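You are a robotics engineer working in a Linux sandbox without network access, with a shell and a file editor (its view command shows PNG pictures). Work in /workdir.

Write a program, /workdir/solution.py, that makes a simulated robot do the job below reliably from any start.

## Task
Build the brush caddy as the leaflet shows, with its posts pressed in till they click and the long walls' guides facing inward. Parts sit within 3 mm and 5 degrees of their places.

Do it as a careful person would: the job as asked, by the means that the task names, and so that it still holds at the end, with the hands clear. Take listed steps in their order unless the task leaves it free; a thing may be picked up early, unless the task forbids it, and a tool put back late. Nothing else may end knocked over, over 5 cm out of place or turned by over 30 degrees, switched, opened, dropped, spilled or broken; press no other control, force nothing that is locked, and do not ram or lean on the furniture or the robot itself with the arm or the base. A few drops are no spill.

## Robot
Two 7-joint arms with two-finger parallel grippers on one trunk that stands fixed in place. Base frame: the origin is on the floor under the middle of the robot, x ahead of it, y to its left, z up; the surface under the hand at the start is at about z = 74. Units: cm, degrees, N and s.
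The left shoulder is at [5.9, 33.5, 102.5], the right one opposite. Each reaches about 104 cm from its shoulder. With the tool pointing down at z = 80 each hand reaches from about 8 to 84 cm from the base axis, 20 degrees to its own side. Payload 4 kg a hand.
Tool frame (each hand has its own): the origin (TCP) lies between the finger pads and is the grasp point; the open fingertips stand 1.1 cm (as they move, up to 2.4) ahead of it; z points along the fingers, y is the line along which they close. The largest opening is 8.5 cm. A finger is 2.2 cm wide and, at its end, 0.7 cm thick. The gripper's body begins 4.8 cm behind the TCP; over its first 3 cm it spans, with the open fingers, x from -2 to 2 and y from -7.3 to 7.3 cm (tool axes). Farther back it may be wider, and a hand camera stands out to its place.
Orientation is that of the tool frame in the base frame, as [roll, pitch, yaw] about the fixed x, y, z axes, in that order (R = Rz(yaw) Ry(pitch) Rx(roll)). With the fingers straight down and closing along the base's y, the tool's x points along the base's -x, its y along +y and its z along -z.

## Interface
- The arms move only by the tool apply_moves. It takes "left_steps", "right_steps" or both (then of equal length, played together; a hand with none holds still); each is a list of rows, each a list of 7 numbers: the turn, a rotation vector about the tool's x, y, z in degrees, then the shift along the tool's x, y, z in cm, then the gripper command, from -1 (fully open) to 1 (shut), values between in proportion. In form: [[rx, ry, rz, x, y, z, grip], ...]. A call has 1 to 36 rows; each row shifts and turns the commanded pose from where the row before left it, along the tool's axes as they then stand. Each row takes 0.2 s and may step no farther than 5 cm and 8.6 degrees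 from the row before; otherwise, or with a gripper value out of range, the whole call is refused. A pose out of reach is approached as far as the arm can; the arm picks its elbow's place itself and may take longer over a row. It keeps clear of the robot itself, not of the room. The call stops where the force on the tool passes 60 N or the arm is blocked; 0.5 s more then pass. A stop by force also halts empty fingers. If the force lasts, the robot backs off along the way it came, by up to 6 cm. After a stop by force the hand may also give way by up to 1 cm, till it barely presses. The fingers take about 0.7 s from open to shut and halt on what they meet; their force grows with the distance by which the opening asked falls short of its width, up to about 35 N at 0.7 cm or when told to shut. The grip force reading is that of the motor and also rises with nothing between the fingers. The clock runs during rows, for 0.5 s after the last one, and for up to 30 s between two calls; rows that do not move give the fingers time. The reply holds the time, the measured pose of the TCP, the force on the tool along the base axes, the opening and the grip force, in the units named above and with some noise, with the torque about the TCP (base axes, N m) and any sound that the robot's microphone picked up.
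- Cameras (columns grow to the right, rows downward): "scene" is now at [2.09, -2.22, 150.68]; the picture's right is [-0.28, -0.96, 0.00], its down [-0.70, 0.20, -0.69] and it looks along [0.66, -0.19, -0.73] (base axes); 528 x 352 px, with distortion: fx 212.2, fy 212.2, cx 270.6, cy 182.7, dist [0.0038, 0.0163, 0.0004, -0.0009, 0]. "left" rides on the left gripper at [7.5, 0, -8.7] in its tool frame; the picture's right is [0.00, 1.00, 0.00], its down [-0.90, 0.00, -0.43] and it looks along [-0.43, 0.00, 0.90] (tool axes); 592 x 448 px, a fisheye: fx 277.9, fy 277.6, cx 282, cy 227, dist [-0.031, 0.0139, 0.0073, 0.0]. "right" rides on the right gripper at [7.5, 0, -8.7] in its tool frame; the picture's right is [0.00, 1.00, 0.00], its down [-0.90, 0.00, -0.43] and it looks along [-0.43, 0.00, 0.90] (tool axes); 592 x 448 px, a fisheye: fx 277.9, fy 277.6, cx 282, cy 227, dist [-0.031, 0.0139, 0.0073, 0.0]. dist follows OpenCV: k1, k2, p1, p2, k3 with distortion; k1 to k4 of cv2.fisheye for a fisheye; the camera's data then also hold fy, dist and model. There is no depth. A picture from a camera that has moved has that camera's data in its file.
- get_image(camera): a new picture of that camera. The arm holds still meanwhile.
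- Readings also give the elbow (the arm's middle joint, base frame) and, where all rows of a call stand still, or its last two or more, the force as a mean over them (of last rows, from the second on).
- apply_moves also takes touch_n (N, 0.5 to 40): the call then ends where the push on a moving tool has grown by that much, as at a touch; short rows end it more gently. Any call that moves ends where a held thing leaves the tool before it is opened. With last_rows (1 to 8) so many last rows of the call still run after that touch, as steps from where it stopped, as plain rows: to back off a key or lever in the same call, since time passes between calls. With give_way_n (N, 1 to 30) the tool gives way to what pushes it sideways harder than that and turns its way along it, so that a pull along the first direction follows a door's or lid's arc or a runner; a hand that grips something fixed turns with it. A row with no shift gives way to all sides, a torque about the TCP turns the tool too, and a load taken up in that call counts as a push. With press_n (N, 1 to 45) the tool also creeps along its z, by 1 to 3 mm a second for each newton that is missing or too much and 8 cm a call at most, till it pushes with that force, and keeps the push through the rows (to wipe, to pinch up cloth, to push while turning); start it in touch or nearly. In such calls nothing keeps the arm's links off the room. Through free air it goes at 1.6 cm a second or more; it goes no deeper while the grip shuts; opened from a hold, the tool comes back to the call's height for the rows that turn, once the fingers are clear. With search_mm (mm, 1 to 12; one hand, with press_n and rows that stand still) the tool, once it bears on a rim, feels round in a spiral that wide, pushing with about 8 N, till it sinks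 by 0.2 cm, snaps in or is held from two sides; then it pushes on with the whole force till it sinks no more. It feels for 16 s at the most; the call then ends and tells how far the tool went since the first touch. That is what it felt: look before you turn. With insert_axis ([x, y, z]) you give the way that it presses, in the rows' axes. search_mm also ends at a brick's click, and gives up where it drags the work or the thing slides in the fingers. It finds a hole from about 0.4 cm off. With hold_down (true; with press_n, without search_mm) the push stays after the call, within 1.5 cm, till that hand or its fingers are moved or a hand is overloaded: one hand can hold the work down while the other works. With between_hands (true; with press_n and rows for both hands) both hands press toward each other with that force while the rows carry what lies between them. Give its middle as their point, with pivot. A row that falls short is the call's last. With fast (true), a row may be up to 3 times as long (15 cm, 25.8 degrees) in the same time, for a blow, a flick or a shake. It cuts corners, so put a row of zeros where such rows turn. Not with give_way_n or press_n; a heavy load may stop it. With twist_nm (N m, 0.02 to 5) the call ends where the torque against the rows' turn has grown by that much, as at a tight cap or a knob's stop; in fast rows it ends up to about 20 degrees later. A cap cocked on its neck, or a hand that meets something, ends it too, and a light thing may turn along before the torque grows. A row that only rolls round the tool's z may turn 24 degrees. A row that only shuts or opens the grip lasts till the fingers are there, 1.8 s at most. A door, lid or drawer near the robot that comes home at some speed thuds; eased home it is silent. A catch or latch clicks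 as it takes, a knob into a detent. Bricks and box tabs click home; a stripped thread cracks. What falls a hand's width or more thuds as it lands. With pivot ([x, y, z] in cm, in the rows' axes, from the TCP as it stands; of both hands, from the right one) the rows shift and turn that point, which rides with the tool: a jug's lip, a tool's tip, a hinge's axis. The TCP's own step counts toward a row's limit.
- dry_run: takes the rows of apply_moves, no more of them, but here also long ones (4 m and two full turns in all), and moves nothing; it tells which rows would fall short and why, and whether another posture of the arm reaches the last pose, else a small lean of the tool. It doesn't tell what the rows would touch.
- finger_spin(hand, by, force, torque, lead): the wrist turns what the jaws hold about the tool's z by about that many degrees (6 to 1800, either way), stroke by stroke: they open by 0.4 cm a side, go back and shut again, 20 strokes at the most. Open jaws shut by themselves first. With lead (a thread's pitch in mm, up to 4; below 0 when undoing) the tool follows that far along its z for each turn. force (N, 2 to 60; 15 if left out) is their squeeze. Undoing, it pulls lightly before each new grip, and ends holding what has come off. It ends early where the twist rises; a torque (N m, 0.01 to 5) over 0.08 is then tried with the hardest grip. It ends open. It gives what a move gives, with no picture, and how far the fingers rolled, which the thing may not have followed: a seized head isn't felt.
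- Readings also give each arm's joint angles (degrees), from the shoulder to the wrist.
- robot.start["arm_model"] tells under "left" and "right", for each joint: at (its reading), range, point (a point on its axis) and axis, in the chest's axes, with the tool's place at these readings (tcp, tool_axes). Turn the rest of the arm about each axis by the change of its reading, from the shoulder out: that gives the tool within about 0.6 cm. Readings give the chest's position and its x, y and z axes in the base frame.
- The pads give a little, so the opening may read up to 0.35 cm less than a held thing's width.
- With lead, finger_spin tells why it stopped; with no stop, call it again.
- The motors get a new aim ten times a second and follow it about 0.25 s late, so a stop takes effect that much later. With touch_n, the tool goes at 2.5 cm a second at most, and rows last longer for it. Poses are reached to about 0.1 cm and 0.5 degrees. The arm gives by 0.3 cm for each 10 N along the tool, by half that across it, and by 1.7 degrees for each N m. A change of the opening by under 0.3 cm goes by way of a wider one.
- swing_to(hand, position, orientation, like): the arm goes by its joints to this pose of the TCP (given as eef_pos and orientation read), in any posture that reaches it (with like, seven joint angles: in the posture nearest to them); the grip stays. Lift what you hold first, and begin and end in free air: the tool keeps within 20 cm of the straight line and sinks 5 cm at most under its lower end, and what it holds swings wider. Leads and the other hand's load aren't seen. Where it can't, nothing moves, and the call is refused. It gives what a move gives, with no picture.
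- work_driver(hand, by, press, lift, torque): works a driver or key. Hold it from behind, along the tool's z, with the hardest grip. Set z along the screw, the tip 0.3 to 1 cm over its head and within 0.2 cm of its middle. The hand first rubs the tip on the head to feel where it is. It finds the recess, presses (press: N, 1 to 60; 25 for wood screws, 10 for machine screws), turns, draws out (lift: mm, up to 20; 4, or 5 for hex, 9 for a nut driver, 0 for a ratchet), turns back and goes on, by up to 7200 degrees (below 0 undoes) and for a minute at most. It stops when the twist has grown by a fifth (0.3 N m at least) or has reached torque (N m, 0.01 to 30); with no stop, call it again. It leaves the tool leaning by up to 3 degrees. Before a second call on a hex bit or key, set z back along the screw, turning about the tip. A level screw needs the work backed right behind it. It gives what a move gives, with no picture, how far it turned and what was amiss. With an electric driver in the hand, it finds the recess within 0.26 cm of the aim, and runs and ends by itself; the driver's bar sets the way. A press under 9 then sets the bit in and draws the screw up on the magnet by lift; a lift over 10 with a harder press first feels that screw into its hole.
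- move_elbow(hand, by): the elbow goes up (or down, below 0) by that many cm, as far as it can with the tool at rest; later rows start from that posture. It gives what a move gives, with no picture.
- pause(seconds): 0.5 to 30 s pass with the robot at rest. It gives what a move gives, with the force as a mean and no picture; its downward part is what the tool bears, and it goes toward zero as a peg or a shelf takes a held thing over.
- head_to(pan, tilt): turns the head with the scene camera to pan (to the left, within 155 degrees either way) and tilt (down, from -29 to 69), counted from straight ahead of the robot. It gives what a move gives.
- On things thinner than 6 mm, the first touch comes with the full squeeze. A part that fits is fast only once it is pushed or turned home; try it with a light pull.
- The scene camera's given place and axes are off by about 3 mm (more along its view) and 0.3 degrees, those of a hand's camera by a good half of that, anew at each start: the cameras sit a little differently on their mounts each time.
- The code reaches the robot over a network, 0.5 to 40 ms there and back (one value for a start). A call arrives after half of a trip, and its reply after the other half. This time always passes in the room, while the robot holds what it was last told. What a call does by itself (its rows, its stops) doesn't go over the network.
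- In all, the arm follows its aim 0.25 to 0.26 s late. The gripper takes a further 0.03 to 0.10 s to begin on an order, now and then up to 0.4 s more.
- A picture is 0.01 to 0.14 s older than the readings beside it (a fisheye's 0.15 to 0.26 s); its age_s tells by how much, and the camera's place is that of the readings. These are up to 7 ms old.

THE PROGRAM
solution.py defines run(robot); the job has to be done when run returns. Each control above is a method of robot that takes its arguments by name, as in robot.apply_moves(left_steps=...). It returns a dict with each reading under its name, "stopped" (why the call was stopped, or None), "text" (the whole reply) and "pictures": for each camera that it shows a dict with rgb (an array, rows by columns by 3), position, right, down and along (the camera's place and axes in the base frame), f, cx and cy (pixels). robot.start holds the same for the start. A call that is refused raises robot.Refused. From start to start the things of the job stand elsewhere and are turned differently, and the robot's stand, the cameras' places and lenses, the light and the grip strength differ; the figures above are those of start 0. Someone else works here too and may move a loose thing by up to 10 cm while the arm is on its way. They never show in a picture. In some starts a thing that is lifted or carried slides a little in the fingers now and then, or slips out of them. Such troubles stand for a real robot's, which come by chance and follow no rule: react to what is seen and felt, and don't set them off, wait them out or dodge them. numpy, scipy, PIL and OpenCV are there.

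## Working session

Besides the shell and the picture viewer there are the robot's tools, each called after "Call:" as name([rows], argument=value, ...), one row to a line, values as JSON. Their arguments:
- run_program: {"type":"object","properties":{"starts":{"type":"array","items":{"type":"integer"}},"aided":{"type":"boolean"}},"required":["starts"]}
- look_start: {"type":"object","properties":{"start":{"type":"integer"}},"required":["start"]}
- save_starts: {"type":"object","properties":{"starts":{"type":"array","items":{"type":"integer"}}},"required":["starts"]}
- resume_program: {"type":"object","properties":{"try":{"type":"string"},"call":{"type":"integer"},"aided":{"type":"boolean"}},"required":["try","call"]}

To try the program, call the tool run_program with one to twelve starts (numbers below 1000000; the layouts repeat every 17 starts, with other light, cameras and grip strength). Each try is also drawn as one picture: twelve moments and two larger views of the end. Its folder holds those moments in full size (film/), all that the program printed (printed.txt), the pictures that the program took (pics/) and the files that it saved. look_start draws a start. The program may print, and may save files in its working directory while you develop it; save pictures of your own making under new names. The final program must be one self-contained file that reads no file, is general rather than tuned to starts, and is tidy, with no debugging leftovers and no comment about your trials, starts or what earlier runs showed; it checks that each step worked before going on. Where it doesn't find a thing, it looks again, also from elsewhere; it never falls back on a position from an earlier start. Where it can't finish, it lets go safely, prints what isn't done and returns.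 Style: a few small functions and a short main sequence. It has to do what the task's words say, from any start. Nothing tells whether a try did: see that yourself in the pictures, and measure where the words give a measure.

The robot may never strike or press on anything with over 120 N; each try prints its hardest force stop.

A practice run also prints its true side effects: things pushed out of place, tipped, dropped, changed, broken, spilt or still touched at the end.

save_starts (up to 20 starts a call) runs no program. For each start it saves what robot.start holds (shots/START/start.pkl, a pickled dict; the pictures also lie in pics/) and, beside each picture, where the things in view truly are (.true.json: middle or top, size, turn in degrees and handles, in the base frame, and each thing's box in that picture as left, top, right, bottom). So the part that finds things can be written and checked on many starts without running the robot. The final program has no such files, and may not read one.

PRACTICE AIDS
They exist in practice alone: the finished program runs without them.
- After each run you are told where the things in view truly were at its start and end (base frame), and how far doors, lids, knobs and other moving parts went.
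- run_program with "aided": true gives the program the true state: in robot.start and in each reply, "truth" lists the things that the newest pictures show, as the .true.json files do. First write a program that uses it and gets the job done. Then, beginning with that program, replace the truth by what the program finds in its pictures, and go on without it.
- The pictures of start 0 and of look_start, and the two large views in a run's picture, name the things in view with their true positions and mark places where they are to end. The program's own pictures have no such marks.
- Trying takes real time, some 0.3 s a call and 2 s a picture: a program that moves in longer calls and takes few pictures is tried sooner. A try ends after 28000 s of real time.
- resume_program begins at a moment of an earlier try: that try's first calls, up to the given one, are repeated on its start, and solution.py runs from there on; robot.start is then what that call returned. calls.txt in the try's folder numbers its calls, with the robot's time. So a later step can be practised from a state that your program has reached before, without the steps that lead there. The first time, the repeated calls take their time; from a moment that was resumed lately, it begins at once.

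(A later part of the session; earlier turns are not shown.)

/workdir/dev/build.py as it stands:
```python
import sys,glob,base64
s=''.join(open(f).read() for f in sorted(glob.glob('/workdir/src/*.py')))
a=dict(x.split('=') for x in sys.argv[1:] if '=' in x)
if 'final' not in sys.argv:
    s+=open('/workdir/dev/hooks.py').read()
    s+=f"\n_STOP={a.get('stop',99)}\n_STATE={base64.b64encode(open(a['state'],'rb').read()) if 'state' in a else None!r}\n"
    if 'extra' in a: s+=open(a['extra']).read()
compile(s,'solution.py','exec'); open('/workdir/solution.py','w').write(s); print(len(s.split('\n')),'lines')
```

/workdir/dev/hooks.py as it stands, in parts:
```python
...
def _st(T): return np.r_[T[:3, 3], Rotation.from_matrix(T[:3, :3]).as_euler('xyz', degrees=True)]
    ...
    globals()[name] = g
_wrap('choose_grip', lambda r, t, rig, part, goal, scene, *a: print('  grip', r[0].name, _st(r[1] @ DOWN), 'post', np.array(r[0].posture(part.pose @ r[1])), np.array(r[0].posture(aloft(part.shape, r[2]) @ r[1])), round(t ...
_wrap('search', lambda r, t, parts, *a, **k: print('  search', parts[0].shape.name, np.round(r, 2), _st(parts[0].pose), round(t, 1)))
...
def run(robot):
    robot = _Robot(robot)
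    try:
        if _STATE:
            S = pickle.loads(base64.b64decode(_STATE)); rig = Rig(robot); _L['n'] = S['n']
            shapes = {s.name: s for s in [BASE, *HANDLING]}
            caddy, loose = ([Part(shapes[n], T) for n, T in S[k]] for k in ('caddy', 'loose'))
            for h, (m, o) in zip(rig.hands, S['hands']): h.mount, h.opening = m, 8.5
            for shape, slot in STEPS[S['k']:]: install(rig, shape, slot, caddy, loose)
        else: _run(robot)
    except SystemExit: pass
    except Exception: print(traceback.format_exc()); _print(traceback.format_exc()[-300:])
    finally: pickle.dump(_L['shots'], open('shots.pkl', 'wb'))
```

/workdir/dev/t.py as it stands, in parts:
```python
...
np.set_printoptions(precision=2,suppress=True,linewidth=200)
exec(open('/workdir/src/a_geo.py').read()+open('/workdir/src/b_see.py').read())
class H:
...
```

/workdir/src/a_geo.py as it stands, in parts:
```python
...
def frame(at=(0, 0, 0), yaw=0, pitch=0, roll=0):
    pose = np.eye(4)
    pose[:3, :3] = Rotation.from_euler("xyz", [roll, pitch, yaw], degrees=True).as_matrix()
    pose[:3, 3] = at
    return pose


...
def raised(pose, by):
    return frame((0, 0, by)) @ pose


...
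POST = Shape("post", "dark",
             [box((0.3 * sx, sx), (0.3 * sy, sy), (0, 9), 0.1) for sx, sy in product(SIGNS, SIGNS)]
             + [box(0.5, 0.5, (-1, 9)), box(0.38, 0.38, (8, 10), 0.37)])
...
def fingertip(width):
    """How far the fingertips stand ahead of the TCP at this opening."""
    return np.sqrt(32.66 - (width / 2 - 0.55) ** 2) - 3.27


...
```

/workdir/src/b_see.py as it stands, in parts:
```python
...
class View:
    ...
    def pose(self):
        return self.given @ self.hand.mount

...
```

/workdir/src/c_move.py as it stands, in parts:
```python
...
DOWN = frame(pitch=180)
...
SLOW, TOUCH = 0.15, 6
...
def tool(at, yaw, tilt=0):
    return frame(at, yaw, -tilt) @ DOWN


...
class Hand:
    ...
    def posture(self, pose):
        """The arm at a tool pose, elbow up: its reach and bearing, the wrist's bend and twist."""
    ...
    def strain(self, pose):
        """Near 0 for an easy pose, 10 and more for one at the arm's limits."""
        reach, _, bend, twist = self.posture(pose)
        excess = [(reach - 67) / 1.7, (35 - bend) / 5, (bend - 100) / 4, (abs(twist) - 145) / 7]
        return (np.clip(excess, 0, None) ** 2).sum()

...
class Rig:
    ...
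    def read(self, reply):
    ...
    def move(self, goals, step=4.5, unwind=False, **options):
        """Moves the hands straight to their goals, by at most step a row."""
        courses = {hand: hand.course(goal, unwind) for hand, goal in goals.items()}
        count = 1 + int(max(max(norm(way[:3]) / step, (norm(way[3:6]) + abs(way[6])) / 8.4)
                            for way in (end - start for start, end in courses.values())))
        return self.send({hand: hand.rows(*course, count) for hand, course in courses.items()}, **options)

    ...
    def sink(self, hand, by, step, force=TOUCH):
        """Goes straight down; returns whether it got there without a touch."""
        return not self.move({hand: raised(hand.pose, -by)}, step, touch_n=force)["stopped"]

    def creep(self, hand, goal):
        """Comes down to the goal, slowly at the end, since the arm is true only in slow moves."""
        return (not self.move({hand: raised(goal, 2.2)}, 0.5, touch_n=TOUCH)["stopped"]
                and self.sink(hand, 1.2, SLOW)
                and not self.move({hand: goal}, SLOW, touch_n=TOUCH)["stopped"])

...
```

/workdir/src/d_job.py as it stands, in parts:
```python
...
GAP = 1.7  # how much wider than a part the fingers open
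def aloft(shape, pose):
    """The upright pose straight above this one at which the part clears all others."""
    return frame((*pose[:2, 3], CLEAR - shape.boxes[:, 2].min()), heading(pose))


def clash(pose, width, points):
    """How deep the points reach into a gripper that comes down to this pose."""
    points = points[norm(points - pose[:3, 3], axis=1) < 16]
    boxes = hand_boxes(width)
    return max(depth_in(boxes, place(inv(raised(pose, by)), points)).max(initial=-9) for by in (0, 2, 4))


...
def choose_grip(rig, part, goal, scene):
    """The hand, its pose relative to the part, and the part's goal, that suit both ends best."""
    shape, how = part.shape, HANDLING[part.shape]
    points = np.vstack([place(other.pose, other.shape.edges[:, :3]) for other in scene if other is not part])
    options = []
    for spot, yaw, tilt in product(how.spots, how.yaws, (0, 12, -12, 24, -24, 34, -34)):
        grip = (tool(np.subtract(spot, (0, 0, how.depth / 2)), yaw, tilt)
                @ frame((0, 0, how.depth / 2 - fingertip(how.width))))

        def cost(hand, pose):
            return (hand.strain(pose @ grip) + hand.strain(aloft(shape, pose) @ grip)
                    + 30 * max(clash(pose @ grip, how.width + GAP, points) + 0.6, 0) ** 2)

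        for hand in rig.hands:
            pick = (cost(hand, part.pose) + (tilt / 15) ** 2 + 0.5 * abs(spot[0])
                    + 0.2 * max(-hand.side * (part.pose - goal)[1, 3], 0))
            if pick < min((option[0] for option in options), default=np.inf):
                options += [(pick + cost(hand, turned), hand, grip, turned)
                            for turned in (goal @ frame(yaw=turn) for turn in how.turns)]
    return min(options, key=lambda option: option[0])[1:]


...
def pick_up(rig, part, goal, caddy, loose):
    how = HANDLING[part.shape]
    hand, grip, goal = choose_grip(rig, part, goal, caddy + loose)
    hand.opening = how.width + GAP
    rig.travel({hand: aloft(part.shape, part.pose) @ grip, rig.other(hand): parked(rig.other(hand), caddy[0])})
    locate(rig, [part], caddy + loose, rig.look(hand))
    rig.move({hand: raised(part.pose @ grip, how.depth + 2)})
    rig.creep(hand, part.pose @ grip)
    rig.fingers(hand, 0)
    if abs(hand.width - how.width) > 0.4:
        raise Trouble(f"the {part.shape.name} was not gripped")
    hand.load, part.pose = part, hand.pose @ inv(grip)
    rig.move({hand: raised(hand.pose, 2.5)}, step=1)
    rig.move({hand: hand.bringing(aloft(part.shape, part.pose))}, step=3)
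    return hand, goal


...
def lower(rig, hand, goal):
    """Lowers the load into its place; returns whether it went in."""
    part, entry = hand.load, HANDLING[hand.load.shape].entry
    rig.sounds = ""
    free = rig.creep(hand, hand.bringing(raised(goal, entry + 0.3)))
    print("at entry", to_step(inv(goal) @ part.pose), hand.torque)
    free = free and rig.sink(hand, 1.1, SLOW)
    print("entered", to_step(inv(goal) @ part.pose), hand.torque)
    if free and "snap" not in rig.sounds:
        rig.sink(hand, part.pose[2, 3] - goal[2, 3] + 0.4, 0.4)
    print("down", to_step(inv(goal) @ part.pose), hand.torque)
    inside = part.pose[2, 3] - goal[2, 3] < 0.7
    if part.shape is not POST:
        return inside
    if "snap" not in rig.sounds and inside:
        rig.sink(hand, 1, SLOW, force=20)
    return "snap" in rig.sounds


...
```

```bash
cd /workdir; python3 - <<'E'
s=open('src/a_geo.py').read()
s=s.replace("(0, 9), 0.1)","(0, 9), 0.16)")
open('src/a_geo.py','w').write(s)
s=open('src/d_job.py').read()
s=s.replace('''    if free and "snap" not in rig.sounds:
        rig.sink(hand, part.pose[2, 3] - goal[2, 3] + 0.4, 0.4)
''','''    if free and entry > 2:
        rig.sink(hand, part.pose[2, 3] - goal[2, 3] + 0.4, 0.4)
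''')
s=s.replace('''    if "snap" not in rig.sounds and inside:
        rig.sink(hand, 1, SLOW, force=20)
''','''    for force in (10, 25):
        if inside and (force < 20 or "snap" not in rig.sounds):
            rig.sink(hand, 1.3, SLOW, force)
''')
s=s.replace("    free = free and rig.sink(hand, 1.1, SLOW)\n","    free = free and rig.sink(hand, 1.1 if part.shape is POST else 1.4, SLOW)\n")
s=s.replace('''    for spot, yaw, tilt in product(how.spots, how.yaws, (0, 12, -12, 24, -24, 34, -34)):
        grip = (tool(np.subtract(spot, (0, 0, how.depth / 2)), yaw, tilt)
                @ frame((0, 0, how.depth / 2 - fingertip(how.width))))
''','''    slope = np.degrees(np.arcsin(part.pose[2, 1]))
    rolls = (0, -slope / 2) if abs(slope) > 6 else (0,)
    for spot, roll, yaw, tilt in product(how.spots, rolls, how.yaws, (0, 12, -12, 24, -24, 34, -34)):
        centre = frame(np.subtract(spot, (0, 0, how.depth / 2)))
        grip, first = (centre @ frame(roll=by) @ tool((0, 0, 0), yaw, tilt)
                       @ frame((0, 0, how.depth / 2 - fingertip(how.width))) for by in (0, roll))
''')
s=s.replace('''        def cost(hand, pose):
            return (hand.strain(pose @ grip) + hand.strain(aloft(shape, pose) @ grip)
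                    + 30 * max(clash(pose @ grip, how.width + GAP, points) + 0.6, 0) ** 2)
''','''        def cost(hand, pose, held):
            return (hand.strain(pose @ held) + hand.strain(aloft(shape, pose) @ grip)
                    + 30 * max(clash(pose @ held, how.width + GAP, points) + 0.6, 0) ** 2)
''')
s=s.replace("pick = (cost(hand, part.pose) + (tilt / 15) ** 2 + 0.5 * abs(spot[0])","pick = (cost(hand, part.pose, first) + (tilt / 15) ** 2 + 0.5 * abs(spot[0]) + abs(roll) / 5")
s=s.replace("options += [(pick + cost(hand, turned), hand, grip, turned)","options += [(pick + cost(hand, turned, grip), hand, grip, turned, first)")
s=s.replace("hand, grip, goal = choose_grip(","hand, grip, goal, first = choose_grip(")
s=s.replace('''    rig.move({hand: raised(part.pose @ grip, how.depth + 2)})
    rig.creep(hand, part.pose @ grip)
''','''    rig.move({hand: raised(part.pose @ first, how.depth + 2)})
    rig.creep(hand, part.pose @ first)
''')
open('src/d_job.py','w').write(s)
s=open('dev/hooks.py').read()
s=s.replace("_L['n'] = S['n']","_L['n'] = _CALL or S['n']").replace("_st(r[1] @ DOWN), 'post', np.array(r[0].posture(part.pose @ r[1]))","_st(r[3] @ DOWN), np.array(r[0].posture(part.pose @ r[3]))")
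open('dev/hooks.py','w').write(s)
s=open('dev/build.py').read()
s=s.replace("\\n_STOP=","\\n_CALL={a.get('call',0)}\\n_STOP=")
open('dev/build.py','w').write(s)
E
python3 dev/build.py
```

```text
893 lines
```

Call:
run_program(starts=[0,5,12])

```text
start 0: the program ran to its end; ended at 480 s after 303 calls; force stops 0; side effects: none; picture: runs/014_start0/film.png
truly, at the start (base frame, cm): caddy base middle [55.4, -9.7, 74.8], turned -94.0 degrees; drain grate middle [66.9, -18.2, 75.7], turned -80.0 degrees; long wall panel middle [64.2, 17.0, 78.9], turned -90.0 degrees; end wall panel middle [53.0, 22.8, 78.9], turned -90.0 degrees; long wall panel middle [58.7, 17.0, 78.9], turned -90.0 degrees; end wall panel middle [53.0, 11.2, 78.9], turned -90.0 degrees; dividing panel middle [46.5, 17.0, 78.4], turned -90.0 degrees; top rim middle [58.1, -36.3, 77.0], turned -88.0 degrees; corner post middle [65.9, -27.0, 80.2], turned -88.0 degrees; corner post middle [66.1, -33.0, 80.2], turned -88.0 degrees; corner post middle [66.3, -39.0, 80.2], turned -88.0 degrees; corner post middle [66.5, -45.0, 80.2], turned -88.0 degrees; post block middle [56.3, -36.4, 75.3], turned -88.0 degrees; panel rack middle [54.0, 17.0, 74.9], turned -90.0 degrees; caddy leaflet middle [84.3, -33.9, 87.3], turned -95.0 degrees
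truly, at the end (base frame, cm): caddy base middle [55.3, -9.7, 74.8], turned -94.0 degrees; drain grate middle [55.3, -9.8, 75.5], turned -94.0 degrees; long wall panel middle [51.6, -9.6, 79.9], turned 86.0 degrees; end wall panel middle [54.8, -17.1, 79.9], turned 176.0 degrees; long wall panel middle [58.9, -10.0, 79.9], turned -94.0 degrees; end wall panel middle [55.8, -2.4, 79.9], turned -4.0 degrees; dividing panel middle [55.3, -9.9, 80.2], turned 176.0 degrees; top rim middle [55.3, -9.7, 85.0], turned -93.0 degrees; corner post middle [51.8, -2.1, 80.2], turned -5.0 degrees; corner post middle [59.6, -2.6, 80.2], turned -4.0 degrees; corner post middle [50.9, -16.8, 80.2], turned -3.0 degrees; corner post middle [58.7, -17.3, 80.2], turned -4.0 degrees; panel rack middle [54.0, 17.0, 74.9], turned -90.0 degrees; post block middle [56.3, -36.4, 75.3], turned -88.0 degrees; yellow dishcloth middle [81.1, 1.5, 76.5]; caddy leaflet middle [84.3, -33.9, 87.3], turned -95.0 degrees

start 5: the program ran to its end; ended at 545 s after 352 calls; force stops 0; side effects: none; picture: runs/014_start5/film.png
truly, at the start (base frame, cm): caddy base middle [51.9, -1.9, 74.8], turned -70.0 degrees; drain grate middle [49.5, -7.3, 76.5], turned -13.0 degrees; long wall panel middle [63.4, 28.2, 78.9], turned -87.0 degrees; end wall panel middle [51.9, 33.4, 78.9], turned -87.0 degrees; long wall panel middle [57.9, 27.9, 78.9], turned -87.0 degrees; end wall panel middle [52.5, 21.8, 78.9], turned -87.0 degrees; dividing panel middle [45.7, 27.2, 78.4], turned -87.0 degrees; top rim middle [56.5, -30.4, 77.0], turned -69.0 degrees; corner post middle [60.9, -19.0, 80.2], turned -69.0 degrees; corner post middle [63.1, -24.6, 80.2], turned -69.0 degrees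; corner post middle [65.3, -30.2, 80.2], turned -69.0 degrees; corner post middle [67.4, -35.8, 80.2], turned -69.0 degrees; panel rack middle [53.2, 27.7, 74.9], turned -87.0 degrees; post block middle [54.8, -31.0, 75.3], turned -69.0 degrees; red napkin middle [86.5, 33.9, 75.8]
truly, at the end (base frame, cm): caddy base middle [52.1, -1.9, 74.8], turned -71.0 degrees; drain grate middle [52.2, -1.9, 75.5], turned -71.0 degrees; long wall panel middle [48.6, -3.1, 79.9], turned 109.0 degrees; end wall panel middle [54.6, -8.8, 79.9], turned -160.0 degrees; long wall panel middle [55.5, -0.7, 79.9], turned -70.0 degrees; end wall panel middle [49.6, 5.0, 79.9], turned 19.0 degrees; dividing panel middle [52.0, -2.0, 80.2], turned 20.0 degrees; top rim middle [52.1, -1.9, 85.0], turned -71.0 degrees; corner post middle [45.9, 3.8, 80.2], turned 19.0 degrees; corner post middle [53.3, 6.4, 80.2], turned 19.0 degrees; corner post middle [50.9, -10.1, 80.2], turned 20.0 degrees; corner post middle [58.2, -7.5, 80.2], turned 19.0 degrees; panel rack middle [53.2, 27.7, 74.9], turned -87.0 degrees; post block middle [54.8, -31.0, 75.3], turned -69.0 degrees; yellow dishcloth middle [81.1, 11.4, 76.5]; caddy leaflet middle [84.8, -21.4, 87.3], turned -96.0 degrees

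start 12: the program ran to its end; ended at 169 s after 88 calls; force stops 0; side effects: pc grate is still touched; picture: runs/014_start12/film.png
truly, at the start (base frame, cm): caddy base middle [54.0, 4.3, 74.8], turned -105.0 degrees; drain grate middle [64.3, -42.9, 75.7], turned -71.0 degrees; long wall panel middle [61.1, 32.9, 78.9], turned -91.0 degrees; end wall panel middle [50.0, 39.0, 78.9], turned -91.0 degrees; long wall panel middle [55.6, 33.0, 78.9], turned -91.0 degrees; end wall panel middle [49.7, 27.4, 78.9], turned -91.0 degrees; dividing panel middle [43.4, 33.4, 78.4], turned -91.0 degrees; top rim middle [56.9, -23.2, 77.0], turned -97.0 degrees; corner post middle [66.2, -15.3, 80.2], turned -97.0 degrees; corner post middle [65.4, -21.3, 80.2], turned -97.0 degrees; corner post middle [64.6, -27.2, 80.2], turned -97.0 degrees; corner post middle [63.8, -33.2, 80.2], turned -97.0 degrees; panel rack middle [50.9, 33.2, 74.9], turned -91.0 degrees; post block middle [55.1, -23.0, 75.3], turned -97.0 degrees; yellow dishcloth middle [81.1, 16.5, 76.5]; caddy leaflet middle [84.1, -19.3, 87.3], turned -92.0 degrees
truly, at the end (base frame, cm): caddy base middle [53.9, 4.3, 74.8], turned -104.0 degrees; drain grate middle [54.0, 4.0, 88.2], turned -104.0 degrees; long wall panel middle [61.1, 32.9, 78.9], turned -91.0 degrees; end wall panel middle [50.0, 39.0, 78.9], turned -91.0 degrees; long wall panel middle [55.6, 33.0, 78.9], turned -91.0 degrees; end wall panel middle [49.7, 27.4, 78.9], turned -91.0 degrees; dividing panel middle [43.4, 33.4, 78.4], turned -91.0 degrees; top rim middle [56.9, -23.2, 77.0], turned -97.0 degrees; corner post middle [66.2, -15.3, 80.2], turned -97.0 degrees; corner post middle [65.4,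 -21.3, 80.2], turned -97.0 degrees; corner post middle [64.6, -27.2, 80.2], turned -97.0 degrees; corner post middle [63.8, -33.2, 80.2], turned -97.0 degrees; panel rack middle [50.9, 33.2, 74.9], turned -91.0 degrees; post block middle [55.1, -23.0, 75.3], turned -97.0 degrees; yellow dishcloth middle [81.1, 16.5, 76.5]; caddy leaflet middle [84.1, -19.3, 87.3], turned -92.0 degrees
 line 804, in install
    put_in(rig, hand, inv(caddy[0].pose) @ goal, caddy, loose)
    ~~~~~~^^^^^^^^^^^^^^^^^^^^^^^^^^^^^^^^^^^^^^^^^^^^^^^^^^^^
  File "solution.py", line 787, in put_in
    raise Trouble(f"the {part.shape.name} does not go in")
<run_path>.Trouble: the drain grate does not go in
```

```bash
cd /workdir && cat src/a_geo.py src/b_see.py
```

```text
"""Builds the brush caddy: grate, posts, long walls, end walls, divider, rim.

Poses are 4x4 matrices in the robot's base frame (cm, degrees). Parts are found by colour and
measured by fitting their outlines to the hand cameras' pictures. One hand carries a part while
the other looks on from the side.
"""
from collections import namedtuple
from itertools import product

import cv2
import numpy as np
from numpy.linalg import inv, norm
from scipy.ndimage import gaussian_filter1d, map_coordinates
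from scipy.spatial.transform import Rotation

TABLE = 74.0
BOARDS = 76.0  # upright parts are hidden below this height, in the rack, the block or the base
SIGNS = (1, -1)


class Trouble(Exception):
    """A step has not worked."""


# ---------------------------------------------------------------- geometry

def frame(at=(0, 0, 0), yaw=0, pitch=0, roll=0):
    pose = np.eye(4)
    pose[:3, :3] = Rotation.from_euler("xyz", [roll, pitch, yaw], degrees=True).as_matrix()
    pose[:3, 3] = at
    return pose


def from_step(step):
    """The pose given by a shift and a rotation vector."""
    pose = frame(step[:3])
    pose[:3, :3] = Rotation.from_rotvec(step[3:], degrees=True).as_matrix()
    return pose


def to_step(pose):
    return np.r_[pose[:3, 3], Rotation.from_matrix(pose[:3, :3]).as_rotvec(degrees=True)]


def place(pose, points):
    return np.asarray(points) @ pose[:3, :3].T + pose[:3, 3]


def raised(pose, by):
    return frame((0, 0, by)) @ pose


def heading(pose):
    return np.degrees(np.arctan2(-pose[0, 1], pose[1, 1]))


def near(pose, other, distance, angle):
    step = to_step(inv(pose) @ other)
    return norm(step[:3]) < distance and norm(step[3:]) < angle


def unit(vectors):
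    return vectors / (norm(vectors, axis=-1, keepdims=True) + 1e-12)


def box(x, y, z, rounding=0.05):
    """A box as a row: low corner, high corner, radius of its edges. A number n means -n to n."""
    spans = np.array([(-s, s) if np.isscalar(s) else sorted(s) for s in (x, y, z)])
    return np.r_[spans[:, 0], spans[:, 1], rounding]


def lattice(boxes, count):
    """Points spread through the boxes, so many along each side."""
    return np.array([point for solid in boxes for point in product(*np.linspace(solid[:3], solid[3:6], count).T)])


def depth_in(boxes, points):
    """How deep each point lies in the boxes (below 0: how far outside)."""
    points = points[:, None]
    return np.minimum(points - boxes[:, :3], boxes[:, 3:6] - points).min(2).max(1)


def crossed(boxes, points, eye, margin, behind=0.0):
    """Whether the line of sight from each point to the eye passes through a box."""
    margin = np.reshape(margin, (-1, 1))
    ray = (eye - points)[:, None] + 1e-9
    low = (boxes[:, :3] - margin - points[:, None]) / ray
    high = (boxes[:, 3:6] + margin - points[:, None]) / ray
    enter, leave = np.minimum(low, high).max(2), np.maximum(low, high).min(2)
    return ((enter < leave) & (leave > -behind) & (enter < 0.92)).any(1)


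# ---------------------------------------------------------------- the kit

def box_edges(solid):
    """Points on a box's edges, as rows: point, the normals of the two faces there, radius."""
    low, high, axes = solid[:3], solid[3:6], np.eye(3)
    for (along, a, b), sa, sb in product([(0, 1, 2), (1, 0, 2), (2, 0, 1)], SIGNS, SIGNS):
        count = round(4.5 * np.sqrt((high - low)[along]))
        for share in (np.arange(count) + 1) / (count + 1):
            point = (low + high + (sa * axes[a] + sb * axes[b] + (2 * share - 1) * axes[along])
                     * (high - low)) / 2
            yield np.r_[point, sa * axes[a], sb * axes[b], solid[6]]


class Shape:
    """Boxes of one colour, and the lips of openings in their top (point, way into the opening)."""

    def __init__(self, name, colour, boxes, lips=()):
        self.name, self.colour, self.boxes = name, colour, np.array(boxes)
        self.upright = self.boxes[:, 5].max() > 0
        edges = np.array([edge for solid in self.boxes for edge in box_edges(solid)])
        point, a, b = edges[:, :3], edges[:, 3:6], edges[:, 6:9]
        joint = np.maximum(depth_in(self.boxes, point + 0.02 * (a - b)),
                           depth_in(self.boxes, point + 0.02 * (b - a))) > 0
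        lips = np.reshape([np.r_[at, 0, 0, 1, way, 0, 0] for at, way in lips], (-1, 10))
        self.edges = np.vstack([edges[~joint], lips])
        self.is_lip = np.arange(len(self.edges)) >= (~joint).sum()


CORNERS = [(7.4 * sx, 3.9 * sy, 0) for sx, sy in product(SIGNS, SIGNS)]
AROUND = [np.array([np.cos(a), np.sin(a)]) for a in np.arange(8) * np.pi / 4]

# The origin is in the middle of the top for flat parts, and of the foot for upright ones.
BASE = Shape("base", "dark", [box(9, 5.5, (-1.35, 0), 0.08)])
GRATE = Shape("drain grate", "grey",
              [box(5.95, 2.45, (-0.4, 0))] + [box(5.95, (2.05 * s, 2.45 * s), (-1.8, 0)) for s in SIGNS],
              [((0.9 * i - 4.95 + 0.22 * s, y, 0), (-s, 0))
               for i, s, y in product(range(12), SIGNS, (-1.2, 0, 1.2))]
              + [((0.9 * i - 4.95, 1.8 * s, 0), (0, -s)) for i, s in product(range(12), SIGNS)])
POST = Shape("post", "dark",
             [box((0.3 * sx, sx), (0.3 * sy, sy), (0, 9), 0.16) for sx, sy in product(SIGNS, SIGNS)]
             + [box(0.5, 0.5, (-1, 9)), box(0.38, 0.38, (8, 10), 0.37)])
LONG_WALL = Shape("long wall", "teal", [box(6.8, 0.2, (0, 8.6))]
                  + [box((0.3 * s, 0.55 * s), (0, 0.7), (0, 8.5)) for s in SIGNS])
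END_WALL = Shape("end wall", "teal", [box(3.3, 0.2, (0, 8.6))])
DIVIDER = Shape("divider", "orange", [box(3.6, 0.2, (0, 7.7))])
RIM = Shape("top rim", "grey",
            [box(8.6, (3.1 * s, 5.1 * s), (-0.8, 0)) for s in SIGNS]
            + [box((6.4 * s, 8.6 * s), 5.1, (-0.8, 0)) for s in SIGNS],
            [(np.add(corner, np.r_[0.48 * way, 0]), -way) for corner, way in product(CORNERS, AROUND)])


class Part:
    def __init__(self, shape, pose):
        self.shape, self.pose = shape, pose

    @property
    def corners(self):
        return place(self.pose, lattice(self.shape.boxes, 2))

    @property
    def stands(self):
        return self.shape.upright and self.pose[2, 2] > 0.9


def middle(parts):
    return np.mean([part.pose[:3, 3] for part in parts], 0) * (1, 1, 0)


def shift_all(parts, change):
    for part in parts:
        part.pose = change @ part.pose


def fingertip(width):
    """How far the fingertips stand ahead of the TCP at this opening."""
    return np.sqrt(32.66 - (width / 2 - 0.55) ** 2) - 3.27


def hand_boxes(width):
    """The gripper in its tool frame: body, wrist, camera, then each finger's pad, back and links."""
    tip, half = fingertip(width), width / 2
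    boxes = [box(2, 4.3, (-8, -4.8)), box(4.5, 4.5, (-31, -8)), box((4, 9.5), 2, (-13, -9.2))]
    for s in SIGNS:
        boxes += [box(1.1, (s * half, s * (half + 0.75)), (tip - 3.8, tip)),
                  box(0.8, (s * half, s * (half + 1.35)), (tip - 3.8, tip - 0.5)),
                  box(1.9, (s * half, s * (half + 3.1)), (-7, tip - 3.5))]
    return np.array(boxes)


# ---------------------------------------------------------------- seeing

# Weights of red, green and blue by which each colour stands out from whatever lies behind it.
CONTRAST = {"dark": (-0.1, -0.3, -0.1), "grey": (0, 0, 1), "teal": (-1, 0.5, 0.5), "orange": (0.6, 0, -0.7)}
PROFILE_STEP = 0.5


class View:
    """A hand camera's picture, its colours scaled so that the green table top reads (1, 1, 1)."""

    def __init__(self, picture, hand, grippers):
        self.lens, self.hand, self.grippers = picture, hand, grippers
        self.given = frame(picture["position"])
        self.given[:3, :3] = np.transpose([picture[axis] for axis in ("right", "down", "along")])
        rgb = np.asarray(picture["rgb"], np.float32)
        r, g, b = rgb.transpose(2, 0, 1)
        table = (g > 1.04 * r) & (g > 1.02 * b) & (r > 0.6 * g) & (g > 50)
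        self.rgb = rgb / (np.median(rgb[table], 0) if table.mean() > 0.01 else np.float32([115, 137, 118]))
        self.levels = {colour: self.rgb @ np.float32(weights) for colour, weights in CONTRAST.items()}
        r, g, b = cv2.GaussianBlur(self.rgb, (0, 0), 0.7).transpose(2, 0, 1)
        self.masks = {"dark": (g < 0.68) & (r > 1.02 * g) & (r < 1.6 * g) & (b > 0.9 * g),
                      "grey": (b > 0.85) & (b > 1.1 * g) & (b > r) & (r > 0.95 * g),
                      "teal": (r < 0.72 * g) & (b > 0.95 * g),
                      "orange": (r > 1.65 * g) & (b < 0.75 * g) & (g > 0.3)}

    @property
    def pose(self):
        return self.given @ self.hand.mount

    def project(self, points):
        x, y, z = np.moveaxis(place(inv(self.pose), points), -1, 0)
        radius = np.hypot(x, y) + 1e-9
        angle = np.arctan2(radius, z)
        scale = angle * np.polyval([*self.lens["dist"][::-1], 1], angle ** 2) / radius
        return np.stack([x * scale * self.lens["f"] + self.lens["cx"],
                         y * scale * self.lens["fy"] + self.lens["cy"]], -1)

    def shows(self, points, others, colour=None):
        """Which points lie in the picture, not hidden, and not before an upright part of the colour."""
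        pixel = self.project(points)
        seen = ((pixel > 4) & (pixel < np.array(self.rgb.shape[1::-1]) - 5)).all(1)
        seen &= norm(pixel - (self.lens["cx"], self.lens["cy"]), axis=1) < self.lens["f"]
        for pose, boxes, behind in ([(*gripper, 0) for gripper in self.grippers] + [
                (part.pose, part.shape.boxes, 2 * (part.stands and part.shape.colour == colour)) for part in others]):
            back = inv(pose)
            seen[seen] = ~crossed(boxes, place(back, points[seen]), place(back, self.pose[:3, 3]), 0.1, behind)
        return seen


def outline(view, part, scene):
    """The visible points of a part's outline: places, pixels, outward normals in the picture."""
    shape, eye = part.shape, place(inv(part.pose), view.pose[:3, 3])
    point, a, b, radius = np.split(shape.edges, [3, 6, 9], axis=1)
    ray, along = unit(eye - point), np.cross(a, b)
    front_a, front_b = (ray * a).sum(1) > 0, (ray * b).sum(1) > 0
    out = np.cross(along, ray)
    keep = np.where(shape.is_lip, ray[:, 2] > 0.4, front_a != front_b) & (norm(out, axis=1) > 0.3)
    out = unit(out) * np.sign((out * np.where(shape.is_lip[:, None], b, a + b)).sum(1, keepdims=True))
    point = point + radius * (out - a - b)
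    keep &= shape.is_lip | ~crossed(shape.boxes, point + 0.06 * out, eye, -0.3 * shape.boxes[:, 6], behind=1)
    keep &= (place(part.pose, point)[:, 2] > BOARDS) | (not part.stands)
    keep[keep] = view.shows(place(part.pose, point[keep]), scene - {part}, shape.colour)
    point, along, out = (place(part.pose, p[keep]) for p in (point, point + 0.01 * along, point + 0.01 * out))
    pixel = view.project(point)
    normal = unit(view.project(along) - pixel)[:, ::-1] * (1, -1)
    normal *= np.sign(((view.project(out) - pixel) * normal).sum(1, keepdims=True))
    return point, pixel, normal


def edge_profiles(view, part, pixel, normal, offsets):
    """For each pixel, the strength of the part's edge at these offsets along its normal."""
    spots = (pixel[:, None, None] + offsets[:, None, None] * normal[:, None, None]
             + np.arange(-2, 3)[:, None] * (normal[:, ::-1] * (1, -1))[:, None, None])
    level = np.median(map_coordinates(view.levels[part.shape.colour], [spots[..., 1], spots[..., 0]],
                                      order=1, mode="nearest"), 2)
    return -gaussian_filter1d(level, 0.8 / PROFILE_STEP, order=1, mode="nearest") / PROFILE_STEP


def by_motion(pose, points, slope):
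    """Pixels moved for each cm and degree that the points move along and about the pose's axes."""
    slope = slope @ pose[:3, :3]
    return np.hstack([slope, np.radians(np.cross(place(inv(pose), points), slope))])


def best_guess(motion, strength, offsets):
    """The step, in units of its expected spread, that lays most points on edges."""
    random, best = np.random.default_rng(0), np.zeros((1, motion.shape[1]))
    support = np.clip(strength, 0, None) / (abs(strength) + 0.05)
    for spread in (1, 0.5, 0.25, 0.12, 0.06):
        blur = max(0.5, 0.4 * spread * np.median(norm(motion, axis=1)))
        smooth = gaussian_filter1d(support, blur / PROFILE_STEP, mode="constant")
        smooth[:, [0, -1]] = 0
        steps = np.vstack([best, best[random.integers(len(best), size=1200)]
                           + spread * random.normal(size=(1200, motion.shape[1]))])
        index = np.clip(np.rint((steps @ motion.T - offsets[0]) / PROFILE_STEP), 0, len(offsets) - 1)
        score = smooth[np.arange(len(smooth)), index.astype(int)].mean(1)
        best = steps[np.argsort(-score * np.exp(-0.01 * (steps ** 2).sum(1)))[:12]]
    return best[0]


def nearest_edges(strength, offsets):
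    """For each point the offset of the edge that it belongs to, and a weight for that edge."""
    before, here, after = strength[:, :-2], strength[:, 1:-1], strength[:, 2:]
    peaks = np.where((here >= before) & (here > after) & (here > 0.015), here, 0)
    pick = np.arange(len(peaks)), (peaks * np.exp(-(2 * offsets[1:-1] / offsets[-1]) ** 2)).argmax(1)
    bend = np.minimum(before - 2 * here + after, -1e-9)[pick]
    offset = offsets[1:-1][pick[1]] + PROFILE_STEP * np.clip((before - after)[pick] / (2 * bend), -1, 1)
    return offset, np.minimum(peaks[pick] / 0.04, 1)


def measure(parts, axes, view, scene, calibrate, offsets):
    """For each outline point: how it moves with the parts and the cameras, and its edge profile."""
    motion, strength = [], []
    for part in parts:
        point, pixel, normal = outline(view, part, {*scene, *parts})
        slope = np.stack([((view.project(point + 0.01 * axis) - pixel) * normal).sum(1) / 0.01
                          for axis in np.eye(3)], 1)
        motion.append(np.hstack([by_motion(axes, point, slope)] + [
            -by_motion(view.pose, point, slope) * (hand is view.hand) for hand in calibrate]))
        strength.append(edge_profiles(view, part, pixel, normal, offsets))
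    return np.vstack(motion), np.vstack(strength)


def solve(motion, offset, weight, tolerances, so_far):
    """The least-squares step for these offsets, with less and less regard for those that stray."""
    step = np.zeros(len(so_far))
    for tolerance in tolerances:
        weighted = motion.T * weight / (1 + ((offset - motion @ step) / tolerance) ** 2)
        step = np.linalg.solve(weighted @ motion + np.eye(len(step)), weighted @ offset - so_far)
    return step


def fit(parts, views, spread, scene=(), about=np.eye(4), calibrate=()):
    """Moves the parts, as one body, onto their outlines in the pictures.

    spread: the expected error along and about the axes of about, a pose relative to the first part.
    The cameras of the hands in calibrate are corrected at the same time.
    """
    spread = np.r_[spread, [0.3, 0.3, 0.4, 0.3, 0.3, 0.3] * len(calibrate)]
    total = np.zeros(len(spread))
    for reach in (24, 4, 3, 3):
        axes, offsets = parts[0].pose @ about, np.arange(-reach, reach + 0.1, PROFILE_STEP)
        measured = [measure(parts, axes, view, scene, calibrate, offsets) for view in views]
        motion, strength = map(np.vstack, zip(*measured))
        if len(motion) < 12:
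            return
        if reach <= 4:
            step = solve(motion * spread, *nearest_edges(strength, offsets), (reach / 3, 0.6, 0.4, 0.4), total)
        elif calibrate:
            guesses = [own * spread @ best_guess(own * spread, edges, offsets) for own, edges in measured if len(own)]
            step = solve(motion * spread, np.concatenate(guesses), 1, (20, 4, 2, 1, 1), total)
        else:
            step = best_guess(motion * spread, strength, offsets)
        total += step
        steps = (step * spread).reshape(-1, 6)
        shift_all(parts, axes @ from_step(steps[0]) @ inv(axes))
        for hand, change in zip(calibrate, steps[1:]):
            hand.mount = hand.mount @ from_step(change)


def agreement(parts, views, scene=()):
    """The share of the parts' outlines that lies on edges in the pictures."""
    offsets = np.arange(-3, 3.1, PROFILE_STEP)
    strength = [edge_profiles(view, part, *outline(view, part, {*scene, *parts})[1:], offsets)
                for view, part in product(views, parts)]
    offset, weight = nearest_edges(np.vstack(strength), offsets)
    return (weight * (abs(offset) < 1)).sum() / (len(weight) + 8)


GRID = 0.3
GRID_X, GRID_Y = np.arange(26, 94, GRID), np.arange(-70, 62, GRID)


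def colour_map(views, colour, heights, others):
    """How often each spot over the table shows the colour, leaving out the other parts."""
    spots = np.stack(np.meshgrid(GRID_X, GRID_Y, np.mean(heights)), -1).reshape(-1, 3)
    hits, looks = np.zeros((2, len(GRID_Y), len(GRID_X)), np.float32)
    for view in views:
        seen, mask = view.shows(spots, others).reshape(hits.shape), np.float32(view.masks[colour])
        for z in heights:
            pixel = view.project(spots + (0, 0, z - np.mean(heights))).reshape(*hits.shape, 2)
            hits += seen * cv2.remap(mask, pixel.astype(np.float32), None, cv2.INTER_LINEAR)
            looks += seen
    return hits / (looks + 0.2), looks > 0


def footprint(parts, yaw):
    """A pattern that is positive on the turned parts and negative just around them."""
    cover = np.zeros((101, 101), np.uint8)
    turn = frame(yaw=yaw) @ frame(-middle(parts))
    for part in parts:
        for solid in part.shape.boxes:
            corners = place(turn @ part.pose, lattice([solid], 2))
            hull = cv2.convexHull(np.int32((corners[:, :2] / GRID + 50) * 16))
            cv2.fillConvexPoly(cover, hull, 1, shift=4)
    ring = cv2.dilate(cover, cv2.getStructuringElement(cv2.MORPH_ELLIPSE, (11, 11))) - cover
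    return np.float32(cover / cover.sum() - ring / ring.sum())


def candidates(parts, views, yaws, others, count):
    """The changes of pose that lay the parts on the best patches of their colour."""
    top = parts[0].corners[:, 2].max()
    heights = np.linspace(top - 6.5, top - 1.5, 4) if parts[0].stands else [top]
    colours, seen = colour_map(views, parts[0].shape.colour, heights, others)
    scores = np.array([cv2.filter2D(colours, -1, footprint(parts, yaw)) for yaw in yaws]) * seen
    changes = []
    for _ in range(count):
        turn, row, column = np.unravel_index(scores.argmax(), scores.shape)
        if scores.max() > 0.12:
            changes.append(frame((GRID_X[column], GRID_Y[row], 0), yaws[turn]) @ frame(-middle(parts)))
        scores[:, max(row - 8, 0):row + 9, max(column - 8, 0):column + 9] = 0
    return changes


def fit_best(parts, views, changes, spread, scene=(), about=np.eye(4)):
    """Fits the parts from several first guesses and keeps the best; returns its agreement."""
    best, poses, others = 0, [part.pose for part in parts], set(scene) - set(parts)
    for trial in [[Part(part.shape, change @ part.pose) for part in parts] for change in changes]:
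        fit(trial, views, spread, others, about)
        share = agreement(trial, views, others)
        if share > best:
            best, poses = share, [part.pose for part in trial]
    for part, pose in zip(parts, poses):
        part.pose = pose
    return best
```

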